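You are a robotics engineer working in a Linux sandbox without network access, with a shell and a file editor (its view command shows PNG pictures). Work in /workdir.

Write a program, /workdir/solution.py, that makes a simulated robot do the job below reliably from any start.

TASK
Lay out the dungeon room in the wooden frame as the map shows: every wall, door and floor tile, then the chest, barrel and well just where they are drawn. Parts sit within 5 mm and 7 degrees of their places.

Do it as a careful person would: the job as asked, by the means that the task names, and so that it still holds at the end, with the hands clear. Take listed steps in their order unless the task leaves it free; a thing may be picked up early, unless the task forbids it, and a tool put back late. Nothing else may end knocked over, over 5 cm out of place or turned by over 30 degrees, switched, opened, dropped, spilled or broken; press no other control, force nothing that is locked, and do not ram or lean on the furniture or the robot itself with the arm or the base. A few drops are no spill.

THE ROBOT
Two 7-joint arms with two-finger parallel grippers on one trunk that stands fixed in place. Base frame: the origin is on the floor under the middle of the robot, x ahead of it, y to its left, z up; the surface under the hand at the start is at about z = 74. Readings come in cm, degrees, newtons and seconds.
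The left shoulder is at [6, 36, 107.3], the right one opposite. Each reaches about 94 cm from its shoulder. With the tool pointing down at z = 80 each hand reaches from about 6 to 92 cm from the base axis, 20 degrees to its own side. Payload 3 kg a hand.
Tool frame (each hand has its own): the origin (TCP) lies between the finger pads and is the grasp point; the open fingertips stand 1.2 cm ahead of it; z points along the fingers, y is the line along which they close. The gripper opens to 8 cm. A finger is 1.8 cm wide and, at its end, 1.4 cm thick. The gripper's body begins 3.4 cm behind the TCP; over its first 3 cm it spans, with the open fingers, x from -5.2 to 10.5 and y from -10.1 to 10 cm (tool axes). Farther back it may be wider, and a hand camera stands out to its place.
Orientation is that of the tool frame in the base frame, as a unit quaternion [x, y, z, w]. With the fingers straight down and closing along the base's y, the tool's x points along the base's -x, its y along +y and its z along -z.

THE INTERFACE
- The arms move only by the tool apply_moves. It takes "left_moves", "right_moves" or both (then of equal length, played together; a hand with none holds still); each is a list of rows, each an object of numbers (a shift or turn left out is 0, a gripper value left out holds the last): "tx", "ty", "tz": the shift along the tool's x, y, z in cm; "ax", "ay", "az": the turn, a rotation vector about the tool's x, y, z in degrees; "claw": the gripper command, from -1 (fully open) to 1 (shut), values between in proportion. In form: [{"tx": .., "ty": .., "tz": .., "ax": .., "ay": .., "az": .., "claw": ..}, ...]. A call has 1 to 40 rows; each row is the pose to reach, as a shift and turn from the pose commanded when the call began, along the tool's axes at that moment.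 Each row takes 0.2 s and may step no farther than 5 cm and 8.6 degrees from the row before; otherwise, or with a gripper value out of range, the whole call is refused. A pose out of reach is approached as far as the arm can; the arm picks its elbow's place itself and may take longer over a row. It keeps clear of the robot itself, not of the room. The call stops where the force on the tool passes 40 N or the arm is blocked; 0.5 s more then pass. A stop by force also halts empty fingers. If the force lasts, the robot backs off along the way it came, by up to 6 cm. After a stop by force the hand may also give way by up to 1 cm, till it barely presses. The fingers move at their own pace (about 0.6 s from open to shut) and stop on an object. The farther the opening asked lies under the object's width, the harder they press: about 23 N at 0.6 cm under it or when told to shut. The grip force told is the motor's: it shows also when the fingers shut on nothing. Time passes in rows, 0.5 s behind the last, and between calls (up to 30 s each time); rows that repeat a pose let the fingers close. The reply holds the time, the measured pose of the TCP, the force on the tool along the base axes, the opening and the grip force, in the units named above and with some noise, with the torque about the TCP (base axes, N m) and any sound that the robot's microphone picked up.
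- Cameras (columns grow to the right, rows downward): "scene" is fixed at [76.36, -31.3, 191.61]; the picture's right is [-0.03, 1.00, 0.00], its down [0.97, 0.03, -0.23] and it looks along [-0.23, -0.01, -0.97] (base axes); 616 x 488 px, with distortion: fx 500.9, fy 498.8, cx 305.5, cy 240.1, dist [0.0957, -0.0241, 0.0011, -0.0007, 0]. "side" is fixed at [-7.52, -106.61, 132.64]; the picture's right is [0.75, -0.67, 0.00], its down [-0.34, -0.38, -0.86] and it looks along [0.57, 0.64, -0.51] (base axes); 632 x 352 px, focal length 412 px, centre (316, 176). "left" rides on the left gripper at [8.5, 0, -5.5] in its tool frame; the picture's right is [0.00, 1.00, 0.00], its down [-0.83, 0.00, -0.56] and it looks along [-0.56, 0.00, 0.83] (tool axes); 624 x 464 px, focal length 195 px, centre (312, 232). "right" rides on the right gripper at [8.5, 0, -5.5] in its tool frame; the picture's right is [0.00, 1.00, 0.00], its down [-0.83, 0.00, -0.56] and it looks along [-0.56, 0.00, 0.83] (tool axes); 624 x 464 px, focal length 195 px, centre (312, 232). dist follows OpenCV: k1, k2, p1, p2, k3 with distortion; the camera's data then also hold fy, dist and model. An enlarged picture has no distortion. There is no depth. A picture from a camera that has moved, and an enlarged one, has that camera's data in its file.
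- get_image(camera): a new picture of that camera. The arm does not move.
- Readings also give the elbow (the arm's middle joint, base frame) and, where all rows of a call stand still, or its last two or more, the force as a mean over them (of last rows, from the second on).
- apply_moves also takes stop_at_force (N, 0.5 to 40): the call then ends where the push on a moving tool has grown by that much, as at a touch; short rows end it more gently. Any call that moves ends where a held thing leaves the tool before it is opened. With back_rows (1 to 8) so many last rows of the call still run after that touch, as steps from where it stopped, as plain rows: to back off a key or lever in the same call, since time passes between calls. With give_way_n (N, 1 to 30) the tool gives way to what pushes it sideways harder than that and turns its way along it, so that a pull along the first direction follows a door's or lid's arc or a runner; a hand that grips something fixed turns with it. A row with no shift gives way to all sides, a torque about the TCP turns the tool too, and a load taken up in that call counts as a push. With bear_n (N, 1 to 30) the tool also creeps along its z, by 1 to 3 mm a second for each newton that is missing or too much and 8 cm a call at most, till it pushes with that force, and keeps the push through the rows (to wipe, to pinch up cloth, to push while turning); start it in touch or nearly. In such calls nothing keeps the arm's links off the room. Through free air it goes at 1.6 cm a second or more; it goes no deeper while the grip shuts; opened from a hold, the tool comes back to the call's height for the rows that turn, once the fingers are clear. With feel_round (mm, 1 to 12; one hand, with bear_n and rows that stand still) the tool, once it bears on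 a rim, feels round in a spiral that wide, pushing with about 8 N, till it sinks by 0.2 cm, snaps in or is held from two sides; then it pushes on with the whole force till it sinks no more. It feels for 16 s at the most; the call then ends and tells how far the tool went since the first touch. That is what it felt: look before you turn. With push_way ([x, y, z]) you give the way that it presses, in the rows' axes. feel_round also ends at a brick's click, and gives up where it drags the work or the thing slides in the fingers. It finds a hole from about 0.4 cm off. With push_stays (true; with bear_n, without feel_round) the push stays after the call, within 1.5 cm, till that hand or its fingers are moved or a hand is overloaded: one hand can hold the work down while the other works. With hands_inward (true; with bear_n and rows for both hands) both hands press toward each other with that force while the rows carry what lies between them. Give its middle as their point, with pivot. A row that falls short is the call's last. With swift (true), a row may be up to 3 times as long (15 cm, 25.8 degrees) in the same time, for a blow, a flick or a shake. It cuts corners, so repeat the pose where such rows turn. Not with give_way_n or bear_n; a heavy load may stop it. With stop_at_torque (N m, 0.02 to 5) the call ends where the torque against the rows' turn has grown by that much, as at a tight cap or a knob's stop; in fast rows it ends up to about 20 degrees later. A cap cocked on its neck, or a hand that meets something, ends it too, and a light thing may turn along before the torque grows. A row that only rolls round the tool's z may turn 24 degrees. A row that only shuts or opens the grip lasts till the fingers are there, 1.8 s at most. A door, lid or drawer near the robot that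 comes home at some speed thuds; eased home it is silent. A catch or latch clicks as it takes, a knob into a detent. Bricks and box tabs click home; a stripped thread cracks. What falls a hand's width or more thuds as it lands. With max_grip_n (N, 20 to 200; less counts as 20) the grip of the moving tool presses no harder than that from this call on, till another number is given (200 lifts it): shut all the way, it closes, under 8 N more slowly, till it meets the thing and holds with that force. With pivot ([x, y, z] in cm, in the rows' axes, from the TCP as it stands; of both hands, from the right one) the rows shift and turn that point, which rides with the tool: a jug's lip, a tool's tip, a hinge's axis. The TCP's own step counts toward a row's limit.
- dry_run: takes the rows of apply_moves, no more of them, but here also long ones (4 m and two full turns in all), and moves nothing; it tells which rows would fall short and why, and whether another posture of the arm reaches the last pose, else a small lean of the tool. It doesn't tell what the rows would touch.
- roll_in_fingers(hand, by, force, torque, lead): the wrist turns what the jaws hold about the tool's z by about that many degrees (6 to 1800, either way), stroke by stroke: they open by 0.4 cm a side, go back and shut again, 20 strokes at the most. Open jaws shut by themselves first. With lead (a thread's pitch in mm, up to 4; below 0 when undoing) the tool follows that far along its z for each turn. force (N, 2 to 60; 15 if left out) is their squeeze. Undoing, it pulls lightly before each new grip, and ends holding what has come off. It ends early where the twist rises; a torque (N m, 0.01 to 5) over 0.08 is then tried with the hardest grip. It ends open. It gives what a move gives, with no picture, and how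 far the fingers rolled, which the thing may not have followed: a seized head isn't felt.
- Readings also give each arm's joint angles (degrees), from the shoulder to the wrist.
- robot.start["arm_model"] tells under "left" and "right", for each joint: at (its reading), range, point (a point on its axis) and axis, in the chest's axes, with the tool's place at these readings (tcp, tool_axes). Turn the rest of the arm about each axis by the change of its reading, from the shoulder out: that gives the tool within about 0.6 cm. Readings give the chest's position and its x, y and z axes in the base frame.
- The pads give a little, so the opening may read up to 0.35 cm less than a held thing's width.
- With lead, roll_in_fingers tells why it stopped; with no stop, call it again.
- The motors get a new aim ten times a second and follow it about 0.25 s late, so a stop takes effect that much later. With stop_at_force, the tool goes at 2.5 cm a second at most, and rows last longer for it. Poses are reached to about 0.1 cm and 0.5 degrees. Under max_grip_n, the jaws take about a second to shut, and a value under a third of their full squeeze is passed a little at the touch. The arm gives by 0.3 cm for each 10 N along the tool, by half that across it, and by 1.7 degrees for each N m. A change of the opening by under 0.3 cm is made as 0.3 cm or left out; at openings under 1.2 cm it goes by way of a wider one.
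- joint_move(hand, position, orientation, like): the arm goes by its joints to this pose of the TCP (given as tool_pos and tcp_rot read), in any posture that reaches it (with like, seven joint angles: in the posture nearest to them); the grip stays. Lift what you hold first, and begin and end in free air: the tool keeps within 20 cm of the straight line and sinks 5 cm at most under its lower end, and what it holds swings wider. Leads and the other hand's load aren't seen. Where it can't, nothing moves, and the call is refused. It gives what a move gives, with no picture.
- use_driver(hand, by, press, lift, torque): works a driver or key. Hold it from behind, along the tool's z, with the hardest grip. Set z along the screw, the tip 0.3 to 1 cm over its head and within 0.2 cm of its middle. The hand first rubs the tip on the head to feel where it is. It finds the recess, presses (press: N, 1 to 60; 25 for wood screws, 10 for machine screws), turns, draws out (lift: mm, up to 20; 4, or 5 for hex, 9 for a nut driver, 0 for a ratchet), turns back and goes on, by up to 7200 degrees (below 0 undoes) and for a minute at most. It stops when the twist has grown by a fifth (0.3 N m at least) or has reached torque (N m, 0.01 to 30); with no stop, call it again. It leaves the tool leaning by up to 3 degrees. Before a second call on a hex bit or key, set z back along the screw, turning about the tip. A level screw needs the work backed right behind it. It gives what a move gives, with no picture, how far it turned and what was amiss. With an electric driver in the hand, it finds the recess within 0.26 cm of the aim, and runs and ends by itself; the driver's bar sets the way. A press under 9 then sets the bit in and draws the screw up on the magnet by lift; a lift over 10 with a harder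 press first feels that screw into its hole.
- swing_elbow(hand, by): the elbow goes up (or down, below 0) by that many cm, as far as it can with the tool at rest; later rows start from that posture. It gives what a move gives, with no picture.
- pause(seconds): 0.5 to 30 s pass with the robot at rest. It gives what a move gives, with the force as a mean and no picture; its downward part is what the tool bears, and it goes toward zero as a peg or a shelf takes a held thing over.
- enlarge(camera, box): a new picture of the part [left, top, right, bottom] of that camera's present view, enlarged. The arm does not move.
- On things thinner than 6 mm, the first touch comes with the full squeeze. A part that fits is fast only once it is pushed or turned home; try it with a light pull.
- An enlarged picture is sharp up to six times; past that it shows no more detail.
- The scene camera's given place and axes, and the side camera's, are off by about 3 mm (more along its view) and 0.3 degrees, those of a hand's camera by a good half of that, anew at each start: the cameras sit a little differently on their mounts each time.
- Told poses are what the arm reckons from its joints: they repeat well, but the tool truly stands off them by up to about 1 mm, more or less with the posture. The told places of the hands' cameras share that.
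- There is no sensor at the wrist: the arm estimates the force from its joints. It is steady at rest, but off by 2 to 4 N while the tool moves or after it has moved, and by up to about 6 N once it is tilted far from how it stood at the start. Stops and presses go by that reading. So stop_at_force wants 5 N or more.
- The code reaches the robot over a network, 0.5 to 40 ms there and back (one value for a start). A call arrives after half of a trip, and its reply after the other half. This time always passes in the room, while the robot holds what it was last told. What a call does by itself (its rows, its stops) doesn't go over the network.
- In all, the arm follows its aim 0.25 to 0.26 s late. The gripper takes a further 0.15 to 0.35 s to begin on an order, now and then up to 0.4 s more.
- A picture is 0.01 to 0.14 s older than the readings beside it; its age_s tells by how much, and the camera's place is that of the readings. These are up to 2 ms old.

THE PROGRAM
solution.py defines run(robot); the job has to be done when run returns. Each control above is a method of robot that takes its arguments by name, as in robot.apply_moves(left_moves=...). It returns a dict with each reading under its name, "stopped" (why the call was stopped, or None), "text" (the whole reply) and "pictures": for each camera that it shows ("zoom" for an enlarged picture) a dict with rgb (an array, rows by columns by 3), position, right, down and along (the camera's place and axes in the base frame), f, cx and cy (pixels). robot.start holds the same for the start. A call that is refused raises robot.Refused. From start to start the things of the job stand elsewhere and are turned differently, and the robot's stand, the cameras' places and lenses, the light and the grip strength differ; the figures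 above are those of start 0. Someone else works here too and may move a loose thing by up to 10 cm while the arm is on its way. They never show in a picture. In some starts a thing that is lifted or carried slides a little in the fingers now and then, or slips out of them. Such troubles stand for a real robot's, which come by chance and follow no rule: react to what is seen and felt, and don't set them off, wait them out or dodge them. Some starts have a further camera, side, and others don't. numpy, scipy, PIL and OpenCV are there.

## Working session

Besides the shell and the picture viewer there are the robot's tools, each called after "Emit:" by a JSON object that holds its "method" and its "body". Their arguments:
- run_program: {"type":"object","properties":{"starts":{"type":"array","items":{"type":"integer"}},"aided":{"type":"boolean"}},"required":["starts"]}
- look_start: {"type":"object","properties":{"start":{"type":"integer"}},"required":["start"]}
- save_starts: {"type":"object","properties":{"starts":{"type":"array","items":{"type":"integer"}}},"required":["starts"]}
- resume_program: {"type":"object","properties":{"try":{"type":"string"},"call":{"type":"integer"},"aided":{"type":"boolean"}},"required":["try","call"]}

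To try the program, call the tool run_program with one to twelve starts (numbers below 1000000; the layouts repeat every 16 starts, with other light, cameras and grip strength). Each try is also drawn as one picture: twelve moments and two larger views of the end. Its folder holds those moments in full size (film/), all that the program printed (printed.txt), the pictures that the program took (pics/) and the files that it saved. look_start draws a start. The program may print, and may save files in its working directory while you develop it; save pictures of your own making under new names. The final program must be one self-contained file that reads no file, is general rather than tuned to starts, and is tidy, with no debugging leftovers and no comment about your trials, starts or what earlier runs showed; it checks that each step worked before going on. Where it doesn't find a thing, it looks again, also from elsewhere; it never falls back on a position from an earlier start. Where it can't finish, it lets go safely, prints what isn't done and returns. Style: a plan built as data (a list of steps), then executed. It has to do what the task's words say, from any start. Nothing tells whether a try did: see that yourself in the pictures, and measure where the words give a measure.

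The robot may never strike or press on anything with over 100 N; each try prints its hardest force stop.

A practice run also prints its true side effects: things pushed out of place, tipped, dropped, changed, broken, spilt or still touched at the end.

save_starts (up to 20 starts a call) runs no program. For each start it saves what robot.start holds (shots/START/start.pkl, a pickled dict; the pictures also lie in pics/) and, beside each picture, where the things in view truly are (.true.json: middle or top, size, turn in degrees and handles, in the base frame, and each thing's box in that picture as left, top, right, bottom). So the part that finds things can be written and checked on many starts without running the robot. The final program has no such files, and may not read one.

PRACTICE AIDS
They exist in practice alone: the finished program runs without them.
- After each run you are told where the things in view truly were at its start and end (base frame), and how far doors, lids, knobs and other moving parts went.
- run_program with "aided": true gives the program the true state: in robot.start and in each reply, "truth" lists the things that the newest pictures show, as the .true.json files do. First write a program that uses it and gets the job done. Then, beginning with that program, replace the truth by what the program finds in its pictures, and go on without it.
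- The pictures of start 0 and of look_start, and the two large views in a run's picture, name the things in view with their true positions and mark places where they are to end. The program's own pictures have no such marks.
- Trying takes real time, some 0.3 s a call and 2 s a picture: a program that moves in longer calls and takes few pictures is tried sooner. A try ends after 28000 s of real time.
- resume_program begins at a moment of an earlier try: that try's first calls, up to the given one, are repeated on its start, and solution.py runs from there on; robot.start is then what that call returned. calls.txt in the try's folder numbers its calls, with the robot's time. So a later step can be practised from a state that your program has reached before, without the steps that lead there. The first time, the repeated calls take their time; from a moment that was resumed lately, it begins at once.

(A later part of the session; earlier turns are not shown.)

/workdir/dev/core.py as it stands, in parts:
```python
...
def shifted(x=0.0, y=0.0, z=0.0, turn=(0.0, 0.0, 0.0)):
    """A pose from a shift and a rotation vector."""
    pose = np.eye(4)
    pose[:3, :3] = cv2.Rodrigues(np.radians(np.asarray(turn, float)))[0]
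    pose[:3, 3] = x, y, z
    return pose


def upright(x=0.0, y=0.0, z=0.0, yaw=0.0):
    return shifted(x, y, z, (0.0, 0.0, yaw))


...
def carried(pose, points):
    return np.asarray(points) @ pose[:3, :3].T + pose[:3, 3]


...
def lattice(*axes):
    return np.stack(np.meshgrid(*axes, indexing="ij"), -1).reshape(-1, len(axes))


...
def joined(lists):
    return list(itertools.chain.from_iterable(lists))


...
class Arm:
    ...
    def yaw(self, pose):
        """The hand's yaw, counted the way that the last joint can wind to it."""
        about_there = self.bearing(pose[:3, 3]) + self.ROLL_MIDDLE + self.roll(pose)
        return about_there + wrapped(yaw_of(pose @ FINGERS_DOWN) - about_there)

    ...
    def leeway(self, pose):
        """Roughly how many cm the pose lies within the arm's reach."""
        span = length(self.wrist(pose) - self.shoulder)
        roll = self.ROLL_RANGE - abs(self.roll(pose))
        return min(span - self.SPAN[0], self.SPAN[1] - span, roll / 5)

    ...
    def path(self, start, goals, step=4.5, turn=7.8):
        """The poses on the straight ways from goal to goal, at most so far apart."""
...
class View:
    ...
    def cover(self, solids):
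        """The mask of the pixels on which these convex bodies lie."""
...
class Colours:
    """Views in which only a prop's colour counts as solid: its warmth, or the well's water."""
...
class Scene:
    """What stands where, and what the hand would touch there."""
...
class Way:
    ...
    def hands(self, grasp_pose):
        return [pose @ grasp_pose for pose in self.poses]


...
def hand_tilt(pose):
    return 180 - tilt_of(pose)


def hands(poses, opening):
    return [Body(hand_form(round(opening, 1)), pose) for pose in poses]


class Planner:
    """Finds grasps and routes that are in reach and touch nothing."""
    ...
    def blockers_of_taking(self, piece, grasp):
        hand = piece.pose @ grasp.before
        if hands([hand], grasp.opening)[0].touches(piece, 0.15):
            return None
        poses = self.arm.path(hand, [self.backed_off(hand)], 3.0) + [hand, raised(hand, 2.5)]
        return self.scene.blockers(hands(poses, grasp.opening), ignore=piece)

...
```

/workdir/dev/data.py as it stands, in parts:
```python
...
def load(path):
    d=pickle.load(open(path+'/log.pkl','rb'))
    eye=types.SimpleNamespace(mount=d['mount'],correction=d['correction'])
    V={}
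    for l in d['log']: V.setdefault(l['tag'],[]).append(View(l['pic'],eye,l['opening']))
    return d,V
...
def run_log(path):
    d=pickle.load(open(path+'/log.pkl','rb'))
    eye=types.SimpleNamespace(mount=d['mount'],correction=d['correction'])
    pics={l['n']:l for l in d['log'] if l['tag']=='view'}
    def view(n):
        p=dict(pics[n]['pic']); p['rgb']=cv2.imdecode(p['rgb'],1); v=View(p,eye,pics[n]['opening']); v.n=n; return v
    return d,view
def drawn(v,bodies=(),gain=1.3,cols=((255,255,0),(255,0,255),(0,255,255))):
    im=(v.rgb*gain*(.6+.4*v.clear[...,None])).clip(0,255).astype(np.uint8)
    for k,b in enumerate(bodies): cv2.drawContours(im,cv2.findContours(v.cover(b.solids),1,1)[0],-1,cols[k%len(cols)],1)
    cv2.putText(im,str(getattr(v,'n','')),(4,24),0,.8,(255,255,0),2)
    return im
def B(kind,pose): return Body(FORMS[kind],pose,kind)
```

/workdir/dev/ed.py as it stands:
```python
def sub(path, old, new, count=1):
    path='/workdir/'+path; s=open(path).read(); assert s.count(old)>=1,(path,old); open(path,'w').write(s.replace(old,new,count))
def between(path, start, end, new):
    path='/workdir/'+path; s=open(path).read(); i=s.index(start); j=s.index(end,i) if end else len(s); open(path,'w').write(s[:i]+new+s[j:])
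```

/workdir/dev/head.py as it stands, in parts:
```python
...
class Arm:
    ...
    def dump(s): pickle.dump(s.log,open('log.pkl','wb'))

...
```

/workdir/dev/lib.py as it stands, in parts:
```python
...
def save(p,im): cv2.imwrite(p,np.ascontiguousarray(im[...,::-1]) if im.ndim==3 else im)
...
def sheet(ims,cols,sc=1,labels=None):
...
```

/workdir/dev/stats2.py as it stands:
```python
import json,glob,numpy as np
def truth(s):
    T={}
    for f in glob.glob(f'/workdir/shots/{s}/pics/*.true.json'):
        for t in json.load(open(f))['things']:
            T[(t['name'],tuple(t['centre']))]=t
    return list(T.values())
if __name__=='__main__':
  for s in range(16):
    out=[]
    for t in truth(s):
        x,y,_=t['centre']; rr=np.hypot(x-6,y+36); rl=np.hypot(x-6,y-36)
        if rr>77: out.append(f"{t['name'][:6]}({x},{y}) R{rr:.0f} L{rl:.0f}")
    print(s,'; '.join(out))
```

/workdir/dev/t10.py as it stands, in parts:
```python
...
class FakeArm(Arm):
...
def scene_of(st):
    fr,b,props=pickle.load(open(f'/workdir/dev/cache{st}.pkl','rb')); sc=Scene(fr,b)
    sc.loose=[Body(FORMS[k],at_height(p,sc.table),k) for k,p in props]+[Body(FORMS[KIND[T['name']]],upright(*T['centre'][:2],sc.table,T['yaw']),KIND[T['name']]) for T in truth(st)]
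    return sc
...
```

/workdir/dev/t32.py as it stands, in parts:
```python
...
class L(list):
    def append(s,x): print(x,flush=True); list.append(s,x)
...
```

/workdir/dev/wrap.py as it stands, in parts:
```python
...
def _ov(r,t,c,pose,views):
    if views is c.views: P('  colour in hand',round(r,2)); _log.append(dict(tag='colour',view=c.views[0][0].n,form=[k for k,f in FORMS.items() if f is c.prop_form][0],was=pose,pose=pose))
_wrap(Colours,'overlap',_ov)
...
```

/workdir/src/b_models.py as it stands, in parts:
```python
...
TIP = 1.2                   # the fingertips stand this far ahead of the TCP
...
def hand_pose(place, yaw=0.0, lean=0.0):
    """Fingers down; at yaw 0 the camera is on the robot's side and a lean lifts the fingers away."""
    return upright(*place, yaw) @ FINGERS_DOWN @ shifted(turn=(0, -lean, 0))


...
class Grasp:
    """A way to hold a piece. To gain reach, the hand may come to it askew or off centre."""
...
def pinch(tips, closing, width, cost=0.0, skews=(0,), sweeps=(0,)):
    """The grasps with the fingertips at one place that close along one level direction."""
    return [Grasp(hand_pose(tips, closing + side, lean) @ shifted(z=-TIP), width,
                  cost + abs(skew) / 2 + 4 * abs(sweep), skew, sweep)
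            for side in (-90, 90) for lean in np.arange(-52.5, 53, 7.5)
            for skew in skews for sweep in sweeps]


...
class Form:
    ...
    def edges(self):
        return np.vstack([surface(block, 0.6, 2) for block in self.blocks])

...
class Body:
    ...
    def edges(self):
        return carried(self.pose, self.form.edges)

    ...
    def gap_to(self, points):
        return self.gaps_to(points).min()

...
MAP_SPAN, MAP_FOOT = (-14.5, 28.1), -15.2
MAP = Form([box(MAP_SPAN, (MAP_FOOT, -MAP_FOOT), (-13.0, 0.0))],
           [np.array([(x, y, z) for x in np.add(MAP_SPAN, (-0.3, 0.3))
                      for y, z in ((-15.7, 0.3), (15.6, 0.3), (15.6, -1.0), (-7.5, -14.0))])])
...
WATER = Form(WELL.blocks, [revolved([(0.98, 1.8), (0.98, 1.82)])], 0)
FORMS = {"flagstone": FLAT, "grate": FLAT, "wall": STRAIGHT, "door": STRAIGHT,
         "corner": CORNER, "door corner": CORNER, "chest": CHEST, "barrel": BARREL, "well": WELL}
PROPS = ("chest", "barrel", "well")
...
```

View /workdir/runs/016_start15/film.png

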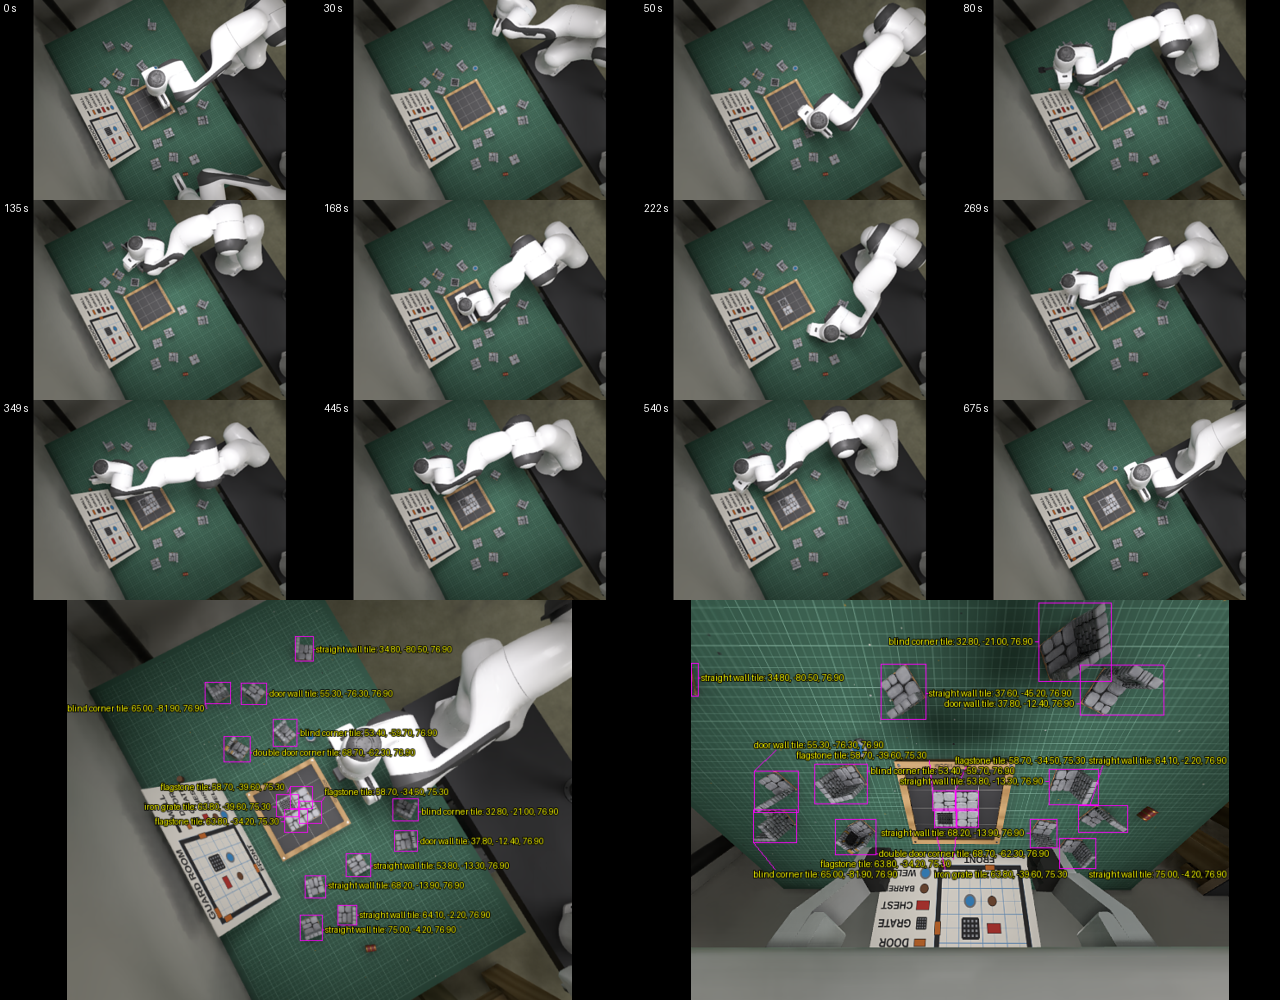

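```bash
cd /workdir; cat dev/t10.py | head -60; cat > dev/t34.py <<'E'
from data import *
d,view=run_log('runs/016_start15')
print(d['board'].round(2)); b=Body(MAP,d['board']); print(b.bounds, carried(b.pose,lattice(MAP_SPAN,(MAP_FOOT,-MAP_FOOT),[0])).round(1))
bar=[B(*p) for p in d['end']['loose']+d['end']['lost'] if p[0]=='barrel']
ims=[drawn(view(n),[b]+bar,1.5) for n in (64,68,72,7,20,21)]
lib.save('dev/o.png',lib.sheet(ims,3,1))
E
python dev/t34.py
```

```text
from data import *
import time,os,core
class FakeArm(Arm):
    def __init__(s): s.shoulder=np.array([6,-36,107.3]); s.pose=hand_pose((55,-36,100)); s.opening=8; s.hand='right'; s.dropped=False; s.robot=types.SimpleNamespace(Refused=KeyError); s.rows_=0; s.w=None; s.joints=[0]*7
    def reaches(s,*g): return True
    def move(s,*g,opening=None,step=4.5,**k):
        P=s.path(s.pose,g,step); s.rows_+=len(P)+3; s.pose=g[-1]; s.opening=opening or s.opening; s.last=P
    def grip(s,o): s.opening=o or s.w
    def square_elbow(s): pass
D=Drawing({(0, 2), (3, 3), (2, 0)},{(2, 1)},{'chest':(2.6,2.6,90),'barrel':(-2.58,2.58,0),'well':(-2.58,-2.58,0)})
class Sim(Worker):
    notes=None
    def confirm(s,*a): pass
    def close_up(s,*a): pass
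    def watch(s): pass
    def memorise(s): pass
    def put_prop(s,way):
        s.go(way.hands(s.hold.hand)[0]); s.press(way.hands(s.hold.hand)[-1]); s.let_go()
    def drag(s,p):
        a=p.place.round(1); d=s.planner.drag(p); assert d,('no drag',p.kind,a); s.notes.append(f'DRAG {p.kind} {a} {d and (s.arm.angles(d[0]).round(),d[1].round(1),s.arm.leeway(d[0]).round(1))}'); super().drag(p)
    def find_again(s,*a): pass
    def inspect(s,place):
        for p in list(s.scene.lost):
            if tilt_of(p.pose)<46 and s.scene.frame.gap_to(p.place[None])>1.1: p.pose=upright(*p.place[:2],s.scene.table,yaw_of(p.pose))
            s.scene.lost.remove(p); s.scene.loose.append(p)
    def go(s,goal,opening=None):
        a=s.arm.pose; load=s.hold and s.hold.piece; super().go(goal,opening)
        P=s.arm.last
        if load:
            top=max(Body(load.form,q@inverse(s.hold.hand)).bottom for q in P)-s.scene.table
            s.tops.append(round(top,1))
        for q in P[1:-2]:
            B=hands([q],s.arm.opening)+([Body(load.form,q@inverse(s.hold.hand))] if load else [])
            hit=[o.kind for o in s.scene.bodies for b in B if b.touches(o,-0.02)]
            if hit: s.notes.append(f'HIT {hit} {q[:3,3].round(1)}'); break
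    def carry_out(s,m):
        if len(s.notes)>25: raise Stuck('loop')
        p,g,way=m.piece,m.grasp,m.way; h=p.pose@g.before; s.arm.w=g.width
        if hand_tilt(h)>1 or g.cost or not way.precise or way.cost>1.5: s.notes.append(f'{p.kind}{p.place[:2].round()} lean {hand_tilt(h):.0f}/{hand_tilt(way.poses[-1]@g.pose):.0f} c{g.cost:.1f} s{g.skew},{g.sweep} lw{s.arm.leeway(h):.1f} w{way.cost:.1f}'+('' if way.precise else f' ASIDE {way.poses[-1][:2,3].round()} t{tilt_of(way.poses[-1]):.0f}'))
        super().carry_out(m)
core.Skin.__init__=lambda *a:None
def scene_of(st):
    fr,b,props=pickle.load(open(f'/workdir/dev/cache{st}.pkl','rb')); sc=Scene(fr,b)
    sc.loose=[Body(FORMS[k],at_height(p,sc.table),k) for k,p in props]+[Body(FORMS[KIND[T['name']]],upright(*T['centre'][:2],sc.table,T['yaw']),KIND[T['name']]) for T in truth(st)]
    return sc
def job_of(sc):
    w=Sim(FakeArm(),types.SimpleNamespace(look=lambda *a:None),sc); w.notes=[]; w.tops=[]
    return Job(w,build_plan(D))
if __name__=='__main__':
  for st in (map(int,sys.argv[1:]) if sys.argv[1:] else RUNS):
    j=job_of(scene_of(st)); t=time.time()
    try: j.execute()
    except Stuck as e: j.worker.notes.append(f'FAIL {e}')
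    print(st,round(time.time()-t),'s; rows',j.worker.arm.rows_,j.worker.notes,[float(x) for x in j.worker.tops],flush=True)
[[ -0.01   0.5   -0.87  86.65]
 [ -1.     0.     0.01 -30.21]
 [  0.     0.87   0.5   87.55]
 [  0.     0.     0.     1.  ]]
[[ 78.38511332 -58.7003733   74.00315593]
 [ 95.39987716 -15.39707221 101.31480004]] [[ 79.1 -15.7  74.3]
 [ 94.3 -15.7 100.7]
 [ 78.9 -58.3  74.5]
 [ 94.1 -58.3 100.8]]
```

View /workdir/dev/o.png

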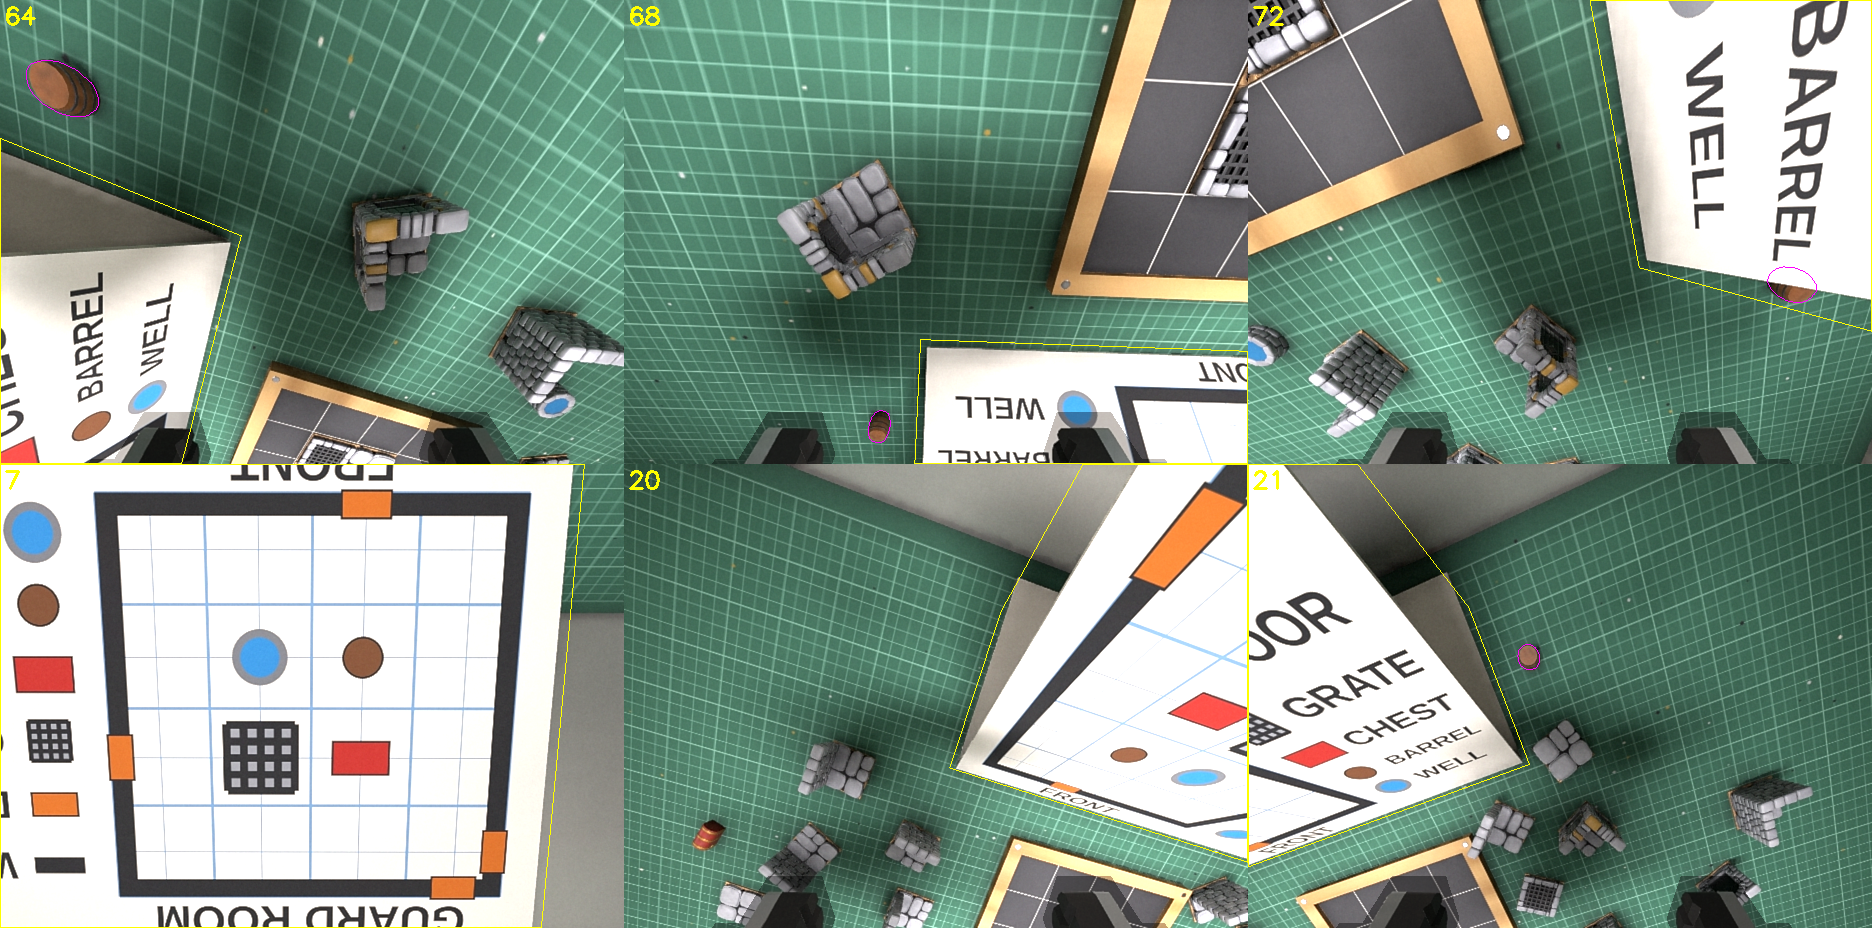

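```bash
cd /workdir; python - <<'E'
import sys; sys.path.insert(0,'dev')
from data import *
for p in glob.glob('runs/016_*'):
    st=int(p.split('start')[1]); d=pickle.load(open(p+'/log.pkl','rb'))
    s=[l for l in d['log'] if l['tag']=='survey'][-1]
    props=[q for q in s['loose'] if q[0] in PROPS]; print(st,d['frame'][:2,3].round(1),[(k,q[:2,3].round(1)) for k,q in props])
    pickle.dump((d['frame'],d['board'],s['loose']),open(f'dev/full{st}.pkl','wb'))
from ed import *
sub('dev/t10.py',"def scene_of(st):\n","""def scene_of(st):
    if os.path.exists(f'/workdir/dev/full{st}.pkl'):
        fr,b,all_=pickle.load(open(f'/workdir/dev/full{st}.pkl','rb')); sc=Scene(fr,b); sc.loose=[Body(FORMS[k],p,k) for k,p in all_]; return sc
""")
E
grep -v -E "skin|fit " runs/016_start10/log.txt | cut -c1-250 | grep -A32 "keeping the well" | head -50
cat > dev/t35.py <<'E'
from t10 import *
for st,kind in ((15,'barrel'),(10,'well')):
    sc=scene_of(st); p=[b for b in sc.loose if b.kind==kind][0]; sc.loose=[p]; arm=FakeArm(); pl=Planner(sc,arm)
    w=p.form.grasps[0].width; res=[]
    for g in joined(pinch((0,0,z),c,w,z,range(-36,37,6)) for c in range(0,180,10) for z in (0.85,)):
        h=p.pose@g.before; lw=arm.leeway(h)
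        if lw>0 and hand_tilt(h)<62 and pl.blockers_of_taking(p,g)==[]:
            hb=hands([h],g.opening)[0]
            res.append((abs(g.skew),g.skew,round(lw,1),round(hand_tilt(g.pose),1),round(arm.yaw(h)),round(min(sc.board.gap_to(hb.edges),hb.gap_to(sc.board.edges)),1),round(hb.edges[:,2].min()-sc.table,2),round(h[2,3]-sc.table,2)))
    print(st,p.place,len(res)); [print('  ',list(map(float,r[1:]))) for r in sorted(res)[:25]]
E
timeout 300 python dev/t35.py
```

```text
3 [ 61.1 -31.9] [('well', array([ 77.8, -65. ])), ('barrel', array([ 37.2, -47.3])), ('chest', array([64.5, -6.3]))]
8 [ 61.2 -37. ] [('well', array([ 61.3, -78.8])), ('chest', array([ 52.1, -21. ])), ('barrel', array([ 42.7, -41.7]))]
4 [ 61. -37.] [('chest', array([60.3,  3.1])), ('well', array([ 73.1, -54. ])), ('barrel', array([ 60.8, -69.2]))]
10 [ 61.2 -37. ] [('well', array([ 88.1, -64.4])), ('chest', array([ 38.6, -16.8])), ('barrel', array([ 48.7, -79. ]))]
15 [ 61.2 -37. ] [('well', array([ 46.8, -55.1])), ('chest', array([62.6,  9.8])), ('barrel', array([ 88.4, -62.6]))]
5 [ 66.2 -37. ] [('well', array([ 58.5, -68.3])), ('chest', array([78.6, -6.9])), ('barrel', array([ 71.1, -61.8]))]
11 [ 61.2 -36.9] [('well', array([ 40.6, -77.5])), ('chest', array([73.6,  0.8])), ('barrel', array([ 66.6, -52.5]))]
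7 [ 61.2 -37. ] [('chest', array([ 50.2, -21.8])), ('well', array([ 75.9, -75.8])), ('barrel', array([ 47.2, -85.3]))]
1 [ 66.3 -37. ] [('well', array([ 62.4, -69.6])), ('chest', array([49.5,  5.1])), ('barrel', array([ 68.9, -58.6]))]
9 [ 61.2 -36.9] [('chest', array([ 60. , -13.7])), ('well', array([ 77.7, -55.5])), ('barrel', array([ 42.5, -42.3]))]
[285 p61] STEP #11 keeping the well in reach j [-31.  28.  21.] off [-0.02 -0.11  0.  ]
[285 p61]   DRAG well (array([-6.82, -7.64, 95.46]), array([-6.93, -4.  ,  0.  ]), np.float64(0.05179883255371465))
[301 p62] TROUBLE something by the well has moved [ 95.24 -57.73  75.13]
[301 p62] STEP #12 recovering j [-29.  66.  16.] off [ 0.03 -0.12  0.02]
[324 p74]   through []
[324 p74]  REVISE 0s at [ 95.2 -57.7  75.1] [63, 67, 71] [] lost []
[324 p74] STEP #13 keeping the well in reach j [ -2.  38. -12.] off [ 0.11 -0.03 -0.01]
[324 p74]   dry run refuses [ 83.29 -65.61  76.87] [-6.82 -7.64 95.46] 0.1 from [ 74.78 -50.64  90.07] [   0.05   -0.04 -103.52] right hand would fall short: row 24, 25, 26, 27, 28 (row 24: joint 7 at its end (1 is at the shoulder); short by 0.3 cm a
[324 p74]   dry run refuses [ 83.29 -65.61  76.87] [-6.82 -7.64 95.46] 0.1 from [ 74.78 -50.64  90.07] [   0.05   -0.04 -103.52] right hand would fall short: row 24, 25, 26, 27, 28 (row 24: joint 7 at its end (1 is at the shoulder); short by 0.3 cm a
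[324 p74]   dry run refuses [ 83.29 -65.61  76.87] [-6.82 -7.64 95.46] 0.1 from [ 74.78 -50.64  90.07] [   0.05   -0.04 -103.52] right hand would fall short: row 24, 25, 26, 27, 28 (row 24: joint 7 at its end (1 is at the shoulder); short by 0.3 cm a
[324 p74]   DRAG well (array([  0.93, -38.04,  -7.62]), array([-6.93, -4.  ,  0.  ]), np.float64(0.16779241850109372))
[348 p75]   STOP stopped in row 13 (right hand): the force on the tool changed by as much as was asked; the commanded pose now  [ 87.55 -69.25  76.93] [-0.8, 1.5, 0.1] 8.01
[355 p75] TROUBLE the well could not be taken where it lay [ 81.09 -68.33  75.11]
[355 p75] STEP #14 recovering j [-54.  57.  30.] off [ 0.09  0.02 -0.02]
[382 p87]   through []
[382 p87]   colour well 0.92 (86.6,-66.3,74.1 y67 t0)
[382 p87]  REVISE 2s at [ 81.1 -68.3  75.1] [76, 80, 84] ['well(81.1,-68.3,74.1 y41 t0)->(86.6,-66.3,74.1 y67 t0)'] lost []
[382 p87] STEP #15 keeping the well in reach j [-42.  42.  22.] off [ 0.   -0.1   0.01]
[382 p87]   DRAG well (array([-12.53, -19.89, -48.61]), array([-6.93, -4.  ,  0.  ]), np.float64(1.9653368850238024))
[406 p88]   STOP stopped in row 14 (right hand): the force on the tool changed by as much as was asked; the commanded pose now  [ 83.33 -69.77  76.8 ] [-1.4, 0.3, 0.4] 8.01
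[413 p88] TROUBLE the well could not be taken where it lay [ 79.63 -70.22  75.11]
[413 p88] STEP #16 recovering j [-21.  49.  -7.] off [ 0.07 -0.01  0.01]
[440 p100]   through []
[440 p100]   colour well 0.94 (80.8,-69.9,74.1 y1 t0)
[440 p100]  REVISE 2s at [ 79.6 -70.2  75.1] [89, 93, 97] ['well(79.6,-70.2,74.1 y58 t0)->(80.8,-69.9,74.1 y1 t0)'] lost []
[440 p100] STEP #17 keeping the well in reach j [-38.  40.  14.] off [-0.03 -0.12  0.01]
[440 p100] STEP #18 the wall at (7.6, -2.5) j [-38.  40.  14.] off [-0.03 -0.12  0.01]
[440 p100]   dry run refuses [ 69.52 -53.81  79.23] [ -0.    -0.   -81.73] 9.4 from [ 69.96 -67.68  90.12] [  0.07  -0.07 105.08] right hand would fall short: row 24, 25 (row 24: joint 7 at its end (1 is at the shoulder); short by 0.2 cm and 48.0 deg
[440 p100]  MOVE wall (67.6,-54.1,74.1 y-82 t0) hand [ 0.  0. 98.] -> (68.8,-39.6,75.0 y-90 t0) [ 0. -0. 90.] w1.06 c0.0 s0,0 way0.0 
[450 p101]   grip 0 -> 1.09 25.1 [-0.9, 0.9, -0.8]
[459 p104]   seat True [-0.03 -0.05 -0.02 -0.21 -0.19 -0.05] [-0.3, 0.5, -0.5]
[461 p104]   grip 1.86 -> 1.87 0.0 [-0.4, 0.2, -0.8]
[462 p105] STEP #19 the wall at (7.6, 2.5) j [-16.  37.  13.] off [-0.03 -0.12  0.01]
[462 p105]  MOVE wall (64.7,-21.0,74.1 y-16 t0) hand [  0.   0. 164.] -> (68.8,-34.5,75.0 y-90 t0) [ 0. -0. 90.] w1.06 c0.0 s0,0 way0.0 
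[471 p106]   grip 0 -> 1.09 25.0 [0.6, 0.5, -1.6]
[481 p109]   seat True [-0.   -0.07 -0.02 -0.22  0.12 -0.45] [-0.9, 0.4, -0.8]
[483 p109]   grip 1.86 -> 1.87 0.0 [-1.1, 0.1, -0.9]
[484 p110] STEP #20 the door at (2.5, -7.6) j [-3. 36.  5.] off [-0.   -0.1   0.02]
[484 p110]  MOVE door (48.8,-57.5,74.1 y-131 t0) hand [ 0. -0. 49.] -> (63.8,-44.6,75.0 y180 t0) [-0. -0. -0.] w1.06 c0.0 s0,0 way0.0 
[492 p111]   grip 0 -> 1.07 24.4 [1.4, 1.2, -0.6]
[501 p114]   seat True [ 0.05 -0.02 -0.11  0.28  0.15 -0.32] [-0.3, 1.4, -1.3]
[503 p114]   grip 1.86 -> 1.87 0.0 [-0.3, 1.4, -0.7]
[504 p115] STEP #21 the wall at (-2.5, -7.6) j [  4.  28. -14.] off [ 0.01  0.01 -0.  ]
[504 p115]  MOVE wall (58.2,-63.7,74.1 y-147 t0) hand [ 0. -0. 33.] -> (58.7,-44.6,75.0 y180 t0) [-0. -0. -0.] w1.06 c0.0 s0,0 way0.0 
[511 p116]   grip 0 -> 1.09 24.8 [0.3, 0.3, -1.3]
[520 p119]   seat True [ 0.02  0.03 -0.05  0.04  0.   -0.17] [0.3, -0.2, 2.1]
[522 p119]   grip 1.86 -> 1.87 0.0 [-0.4, 0.0, 1.6]
[523 p120] STEP #22 the wall at (2.5, 7.6) j [  5.  23. -15.] off [-0.02 -0.   -0.02]
[523 p120]  MOVE wall (59.2,-6.1,74.1 y115 t0) hand [  0.   0. 115.] -> (63.8,-29.4,75.0 y-0 t0) [-0. -0. -0.] w1.06 c0.0 s0,0 way0.0 
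[532 p121]   grip 0 -> 1.09 24.7 [0.9, 0.0, -2.8]
15 [ 88.38247891 -62.6284209   74.09476312] 2
   [30.0, 0.7, 30.0, 67.0, 0.5, 0.21, 3.12]
   [36.0, 0.7, 15.0, 90.0, 0.5, 0.21, 3.47]
10 [ 88.09530584 -64.37007905  74.1319512 ] 24
   [30.0, 0.2, 7.5, 91.0, 1.7, 0.2, 3.39]
   [30.0, 0.3, 0.0, 103.0, 1.2, 0.2, 3.29]
   [30.0, 0.4, 15.0, 79.0, 1.5, 0.2, 3.43]
   [30.0, 0.6, 30.0, 65.0, 1.2, 0.2, 3.35]
   [30.0, 0.9, 0.0, 93.0, 0.9, 0.2, 3.29]
   [30.0, 0.9, 7.5, 81.0, 0.9, 0.2, 3.39]
   [30.0, 1.0, 22.5, 67.0, 1.1, 0.2, 3.42]
   [30.0, 1.2, 7.5, 105.0, 0.5, 0.2, 3.39]
   [30.0, 1.2, 15.0, 69.0, 0.9, 0.2, 3.43]
   [36.0, 0.2, 0.0, 113.0, 1.9, 0.2, 3.64]
   [36.0, 0.3, 7.5, 101.0, 2.1, 0.2, 3.73]
   [36.0, 0.5, 30.0, 74.0, 2.4, 0.2, 3.65]
   [36.0, 0.6, 15.0, 89.0, 2.2, 0.2, 3.77]
   [36.0, 1.1, 22.5, 76.0, 2.0, 0.2, 3.74]
   [36.0, 1.2, 0.0, 103.0, 1.4, 0.2, 3.64]
   [36.0, 1.3, 7.5, 91.0, 1.6, 0.2, 3.73]
   [36.0, 1.3, 7.5, 116.0, 0.8, 0.2, 3.73]
   [36.0, 1.6, 15.0, 79.0, 1.4, 0.2, 3.77]
   [36.0, 1.8, 30.0, 64.0, 0.7, 0.2, 3.65]
   [36.0, 1.9, 0.0, 93.0, 0.9, 0.2, 3.64]
   [36.0, 2.0, 7.5, 81.0, 0.8, 0.2, 3.73]
   [36.0, 2.0, 7.5, 106.0, 0.7, 0.2, 3.73]
   [36.0, 2.1, 22.5, 66.0, 0.7, 0.2, 3.74]
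   [36.0, 2.3, 15.0, 69.0, 0.7, 0.2, 3.77]
```

```bash
cd /workdir; cat > dev/t35.py <<'E'
from t10 import *
from scipy.optimize import differential_evolution
for st,kind in ((15,'barrel'),(10,'well')):
    sc=scene_of(st); p=[b for b in sc.loose if b.kind==kind][0]; sc.loose=[p]; arm=FakeArm(); pl=Planner(sc,arm)
    p.pose=upright(*p.place); w=p.form.grasps[0].width
    def ev(x,skew,sweep):
        g=Grasp(hand_pose((0,0,.85),x[0],x[1])@shifted(z=-TIP),w,0,skew,sweep); h=p.pose@g.before; hb=hands([h],g.opening)[0]
        return arm.leeway(h),min(sc.board.gap_to(hb.edges),hb.gap_to(sc.board.edges)),hb.edges[:,2].min()-sc.table,hand_tilt(h),arm.yaw(h),min(hb.gap_to(p.edges),p.gap_to(hb.edges))
    for sweep in (0,1):
      for skew in (12,18,24,30,36,42,48):
        def f(x):
            a=ev(x,skew,sweep); return -min(a[0]+.3,a[1],10*a[2])
        r=differential_evolution(f,[(-30,150),(-50,55)],popsize=8,maxiter=12,seed=0,polish=False)
        print(st,skew,sweep,r.x.round(),np.round(ev(r.x,skew,sweep),2),flush=True)
E
timeout 550 python dev/t35.py
```

```text
15 12 0 [53. 34.] [-0.78 -0.49 -0.03 35.44 49.16  0.09]
15 18 0 [62. 34.] [-0.45 -0.06 -0.01 37.68 56.22  0.18]
15 24 0 [70. 30.] [ 0.04  0.34  0.21 37.45 63.62  0.34]
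15 30 0 [76. 32.] [ 0.47  0.72  0.21 43.   67.21  0.57]
15 36 0 [98. 14.] [ 0.44  0.74  0.21 38.36 93.41  0.63]
15 42 0 [90. -0.] [ 3.03 -1.02 -0.16 42.   89.71  0.65]
15 48 0 [50.  0.] [ 3.36 -3.82 -0.96 48.   50.36  0.19]
15 12 1 [66. 28.] [-0.49 -0.17  0.2  30.12 63.07  0.28]
15 18 1 [75. 29.] [-0.19  0.33  0.2  33.92 70.23  0.57]
15 24 1 [83. 26.] [ 0.4   0.7   0.2  35.02 77.14  1.16]
15 30 1 [87. 28.] [ 0.95  1.2   0.2  40.04 79.59  1.82]
15 36 1 [93. 28.] [ 1.34  1.64  0.2  44.14 83.5   2.53]
15 42 1 [98. 25.] [ 1.77  1.91  0.2  47.54 88.55  3.23]
15 48 1 [116.   2.] [  2.26   1.85   0.19  48.02 114.98   2.34]
10 12 0 [50. 34.] [-0.78 -0.48  0.04 35.52 46.16  0.02]
10 18 0 [58. 34.] [-0.33 -0.08  0.05 38.   52.4   0.15]
10 24 0 [69. 14.] [ 0.22  0.61  0.2  27.73 65.75  0.31]
10 30 0 [75. 19.] [ 0.99  1.28  0.2  34.85 69.78  0.34]
10 36 0 [80. 22.] [ 1.47  1.73  0.2  41.59 72.75  0.39]
10 42 0 [108.   0.] [  1.53   1.8    0.19  42.   107.98   0.12]
10 48 0 [119.  -0.] [  0.66   2.82  -0.56  48.   118.95  -0.1 ]
10 12 1 [55. 35.] [ 0.06  0.39  0.03 36.84 51.37  0.23]
10 18 1 [64. 23.] [ 0.5   0.75  0.2  28.68 60.7   1.01]
10 24 1 [109.  -6.] [  0.86   1.15   0.2   24.77 110.24   2.04]
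10 30 1 [76. 30.] [ 1.55  1.85  0.2  41.1  68.34  2.36]
10 36 1 [96. 11.] [ 1.87  2.05  0.2  37.37 92.05  2.59]
10 42 1 [99. 14.] [ 1.99  2.57  0.2  43.89 93.49  2.17]
10 48 1 [109.  -0.] [  2.67   2.31   0.2   48.   109.33   1.34]
```

```bash
cd /workdir; cat > dev/t35.py <<'E'
from t10 import *
from scipy.optimize import minimize
for st,kind in ((15,'barrel'),(10,'well')):
    sc=scene_of(st); p=[b for b in sc.loose if b.kind==kind][0]; sc.loose=[p]; arm=FakeArm(); pl=Planner(sc,arm)
    p.pose=upright(*p.place); w=p.form.grasps[0].width
    def H(x,skew,z):
        g=Grasp(hand_pose((0,0,z),x[0],x[1])@shifted(z=-TIP),w,0,skew,0); return p.pose@g.before,g
    def ev(x,skew,z):
        h,g=H(x,skew,z); hb=hands([h],g.opening)[0]
        return arm.leeway(h),sc.board.gap_to(hb.edges),hb.edges[:,2].min()-sc.table,hand_tilt(h),arm.yaw(h)
    for z in (0.85,1.5):
      for skew in (0,12,-12,24,-24,32,-32):
        def f(x):
            a=ev(x,skew,z); return -min(a[0]+.3,a[1],10*a[2])
        X=[x for x in lattice(np.arange(0,360,10),np.arange(-60,61,10)) if arm.leeway(H(x,skew,z)[0])>-2]
        X.sort(key=f); r=min((minimize(f,x,method='Nelder-Mead',options=dict(maxfev=50,initial_simplex=[x,x+(5,0),x+(0,5)])) for x in X[:3]),key=lambda r:r.fun)
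        print(st,z,skew,r.x.round(),np.round(ev(r.x,skew,z),2),flush=True)
E
timeout 550 python dev/t35.py
```

```text
15 0.85 0 [216. -53.] [  -0.52   -0.22   -0.02   53.05 -144.47]
15 0.85 12 [201. -54.] [  -0.36   -0.06    0.     55.33 -152.83]
15 0.85 -12 [229. -54.] [  -0.17    0.13    0.02   55.2  -136.88]
15 0.85 24 [69. 33.] [ 0.06  0.36  0.06 40.23 61.54]
15 0.85 -24 [243. -53.] [   0.05    0.36    0.19   56.45 -128.66]
15 0.85 32 [79. 32.] [ 0.58  0.88  0.2  43.87 69.31]
15 0.85 -32 [258. -44.] [  -0.33   -0.03   -0.     52.35 -114.84]
15 1.5 0 [215. -58.] [  -0.18    0.12    0.02   57.66 -145.04]
15 1.5 12 [201. -55.] [  -0.27    0.03    0.01   56.27 -152.78]
15 1.5 -12 [229. -55.] [  -0.13    0.17    0.02   56.22 -137.14]
15 1.5 24 [69. 33.] [ 0.06  0.36  0.06 40.23 61.54]
15 1.5 -24 [243. -53.] [   0.05    0.36    0.19   56.45 -128.66]
15 1.5 32 [79. 32.] [ 0.58  0.88  0.2  43.87 69.31]
15 1.5 -32 [258. -44.] [  -0.33   -0.03   -0.     52.35 -114.84]
10 0.85 0 [214. -53.] [  -0.61   -0.32   -0.03   53.14 -146.46]
10 0.85 12 [200. -55.] [  -0.52   -0.22   -0.02   55.98 -154.17]
10 0.85 -12 [228. -55.] [  -0.31   -0.01    0.     55.8  -138.69]
10 0.85 24 [69. 11.] [ 0.25  0.55  0.2  26.41 66.25]
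10 0.85 -24 [243. -44.] [   0.09    0.39    0.2    48.76 -126.55]
10 0.85 32 [76. 21.] [ 1.17  1.47  0.19 37.48 70.34]
10 0.85 -32 [251. -47.] [   0.4     0.7     0.11   54.91 -123.52]
10 1.5 0 [213. -58.] [  -0.32   -0.02    0.     57.79 -146.76]
10 1.5 12 [200. -56.] [  -0.47   -0.16   -0.02   56.47 -154.15]
10 1.5 -12 [228. -55.] [  -0.3     0.      0.02   56.21 -138.77]
10 1.5 24 [69. 11.] [ 0.25  0.55  0.2  26.41 66.25]
10 1.5 -24 [243. -44.] [   0.09    0.39    0.2    48.76 -126.55]
10 1.5 32 [76. 21.] [ 1.17  1.47  0.19 37.48 70.34]
10 1.5 -32 [251. -47.] [   0.4     0.7     0.11   54.91 -123.52]
```

```bash
cd /workdir; grep -H "colour in hand" runs/016*/log.txt | sed 's/runs.016_start//; s/.log.txt//; s/colour in hand//' | tr '\n' ' '; echo; grep -H -B2 "not gripped" runs/016_start{7,11}/log.txt | grep fit | cut -c1-100 | head -20; cat > dev/t36.py <<'E'
from data import *
ims=[]
for st in (3,4,8,10):
    d,view=run_log(f'runs/016_start{st}')
    L=[l for l in d['log'] if l['tag']=='colour' and l['form']=='well' and l['was'] is l['pose']]
    for l in L[:1]+L[-1:]:
        v=view(l['view']); b=Body(WATER,l['pose']); c=Colours(B('well',l['pose']),[v],[],b.place)
        im=drawn(v,[b],1.3); cv2.drawContours(im,cv2.findContours(np.uint8(c.views[0][0].solid>.5),1,1)[0],-1,(255,0,0),1); ims.append(im)
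lib.save('dev/o.png',lib.sheet(ims,4,.75))
E
python dev/t36.py
```

```text
1:[629 p134]    0.99 1:[648 p138]    0.9 1:[671 p142]    0.94 10:[1096 p259]    0.98 10:[1118 p263]    0.86 10:[1164 p269]    0.1 10:[1186 p273]    0.24 10:[1209 p277]    0.62 10:[1233 p281]    0.0 10:[1258 p285]    0.0 10:[1285 p289]    0.91 11:[724 p155]    0.99 11:[822 p175]    0.9 11:[847 p179]    0.78 3:[548 p117]    0.99 3:[569 p121]    0.88 3:[590 p125]    0.0 3:[613 p129]    0.0 3:[637 p133]    0.0 3:[661 p137]    0.0 3:[685 p141]    0.0 3:[713 p145]    0.59 3:[738 p149]    0.94 4:[771 p179]    0.97 4:[792 p183]    0.94 4:[813 p187]    0.0 4:[839 p191]    0.0 4:[866 p195]    0.91 5:[568 p112]    0.98 5:[587 p116]    0.88 5:[609 p120]    0.92 7:[1505 p366]    0.98 7:[1528 p370]    0.89 7:[1580 p376]    0.92 8:[724 p155]    0.98 8:[742 p159]    0.88 8:[766 p163]    0.54 8:[788 p167]    0.93 9:[623 p128]    0.98 9:[641 p132]    0.93 9:[661 p136]    0.94 
runs/016_start7/log.txt-[112 p24]   fit 0.00 moved [0. 0. 0.]
runs/016_start7/log.txt-[156 p38]   fit 0.00 moved [0. 0. 0.]
runs/016_start7/log.txt-[206 p52]   fit 0.00 moved [0. 0. 0.]
runs/016_start7/log.txt-[255 p66]   fit 0.00 moved [0. 0. 0.]
runs/016_start7/log.txt-[301 p80]   fit 0.00 moved [0. 0. 0.]
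runs/016_start7/log.txt-[351 p94]   fit 0.00 moved [0. 0. 0.]
runs/016_start7/log.txt-[397 p108]   fit 0.00 moved [0. 0. 0.]
runs/016_start7/log.txt-[526 p137]   fit 0.00 moved [0. 0. 0.]
runs/016_start7/log.txt-[573 p151]   fit 0.00 moved [0. 0. 0.]
runs/016_start7/log.txt-[629 p165]   fit 0.00 moved [0. 0. 0.]
runs/016_start7/log.txt-[690 p179]   fit 0.00 moved [0. 0. 0.]
runs/016_start7/log.txt-[748 p193]   fit 0.00 moved [0. 0. 0.]
runs/016_start7/log.txt-[808 p207]   fit 0.00 moved [0. 0. 0.]
runs/016_start7/log.txt-[867 p221]   fit 0.00 moved [0. 0. 0.]
runs/016_start11/log.txt-[741 p158]   fit 0.00 moved [0. 0. 0.]
```

View /workdir/dev/o.png

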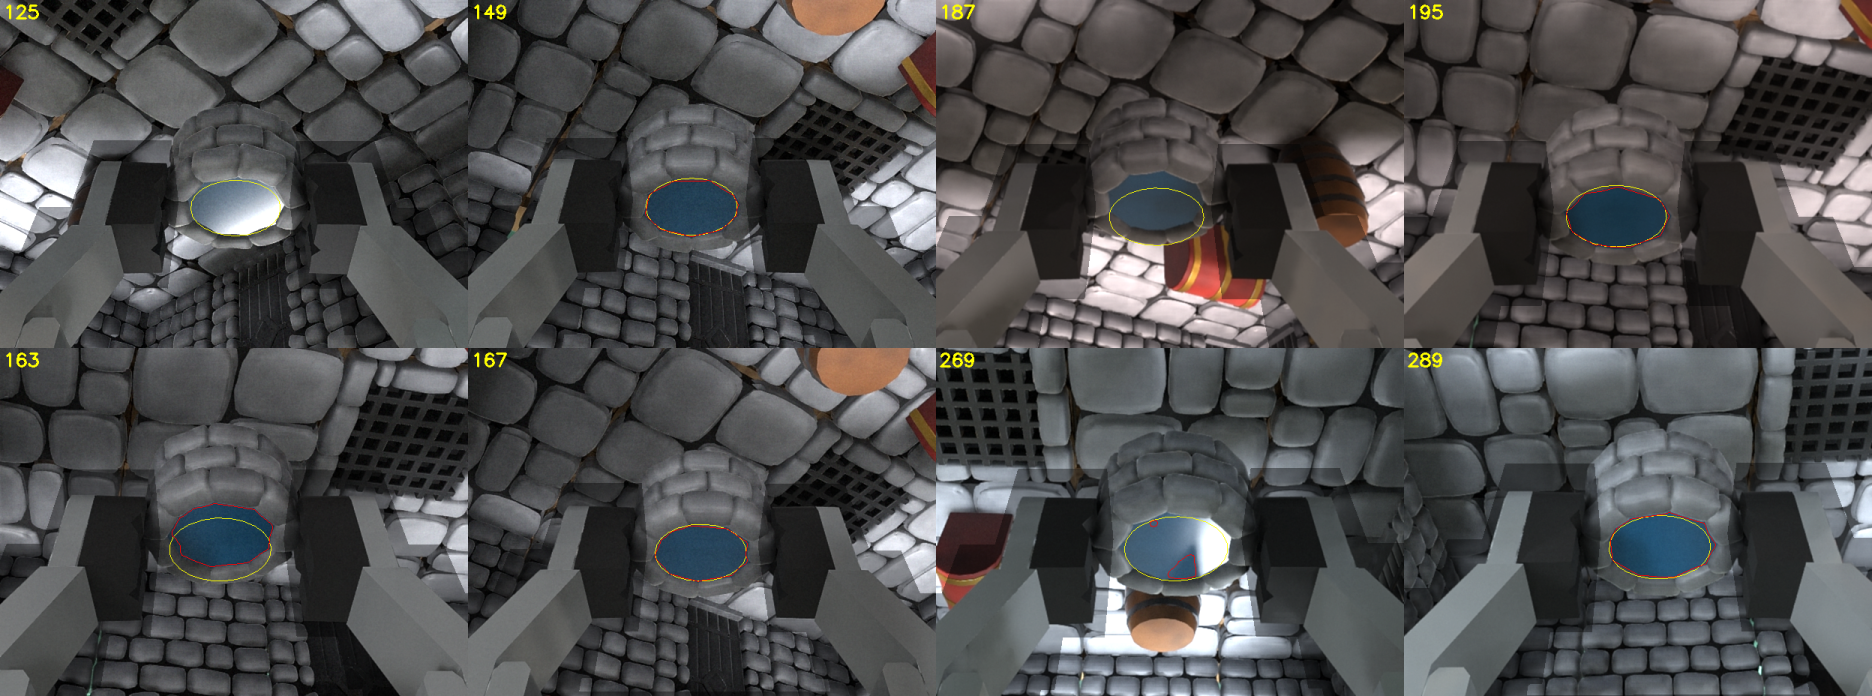

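```bash
cd /workdir; cat > dev/t36.py <<'E'
from data import *
ims=[]
for st,n in ((7,24),(7,122),(7,137),(11,158)):
    d,view=run_log(f'runs/016_start{st}')
    l=[l for l in d['log'] if l['tag']=='fit' and l['view']==n][0]
    v=view(n); ims+=[drawn(v,[B(l['kind'],l['was'])],1.0),np.uint8(np.dstack([v.solid,v.over_mat,v.clear*0])*255)]
    r,g,b=v.logs; m=(v.clear>0)&(v.cover(B(l['kind'],l['was']).solids)==0); print(st,n,np.percentile(v.rgb[m],(10,50,90),axis=0).round(),np.percentile((g-(r+b)/2)[m],(10,50,90)),np.percentile((g-r)[m],(10,50,90)))
lib.save('dev/o.png',lib.sheet(ims,4,.7))
E
python dev/t36.py
```

```text
7 24 [[ 0.  0.  0.]
 [12. 12. 10.]
 [78. 80. 76.]] [-0.02825842  0.02064943  0.10592599] [-0.06660204 -0.00427294  0.09727712]
7 122 [[ 27.  45.  34.]
 [ 35.  58.  44.]
 [ 74. 115.  93.]] [0.27026963 0.32472777 0.35431707] [0.34998536 0.42627704 0.46443176]
7 137 [[ 3.  3.  2.]
 [13. 13. 11.]
 [64. 80. 66.]] [-0.01325715  0.03801274  0.30138512] [-0.07337985 -0.00538898  0.38542156]
11 158 [[39. 40. 40.]
 [70. 71. 72.]
 [90. 92. 93.]] [-0.0071835   0.00066388  0.00874448] [0.00292253 0.01169777 0.020823  ]
```

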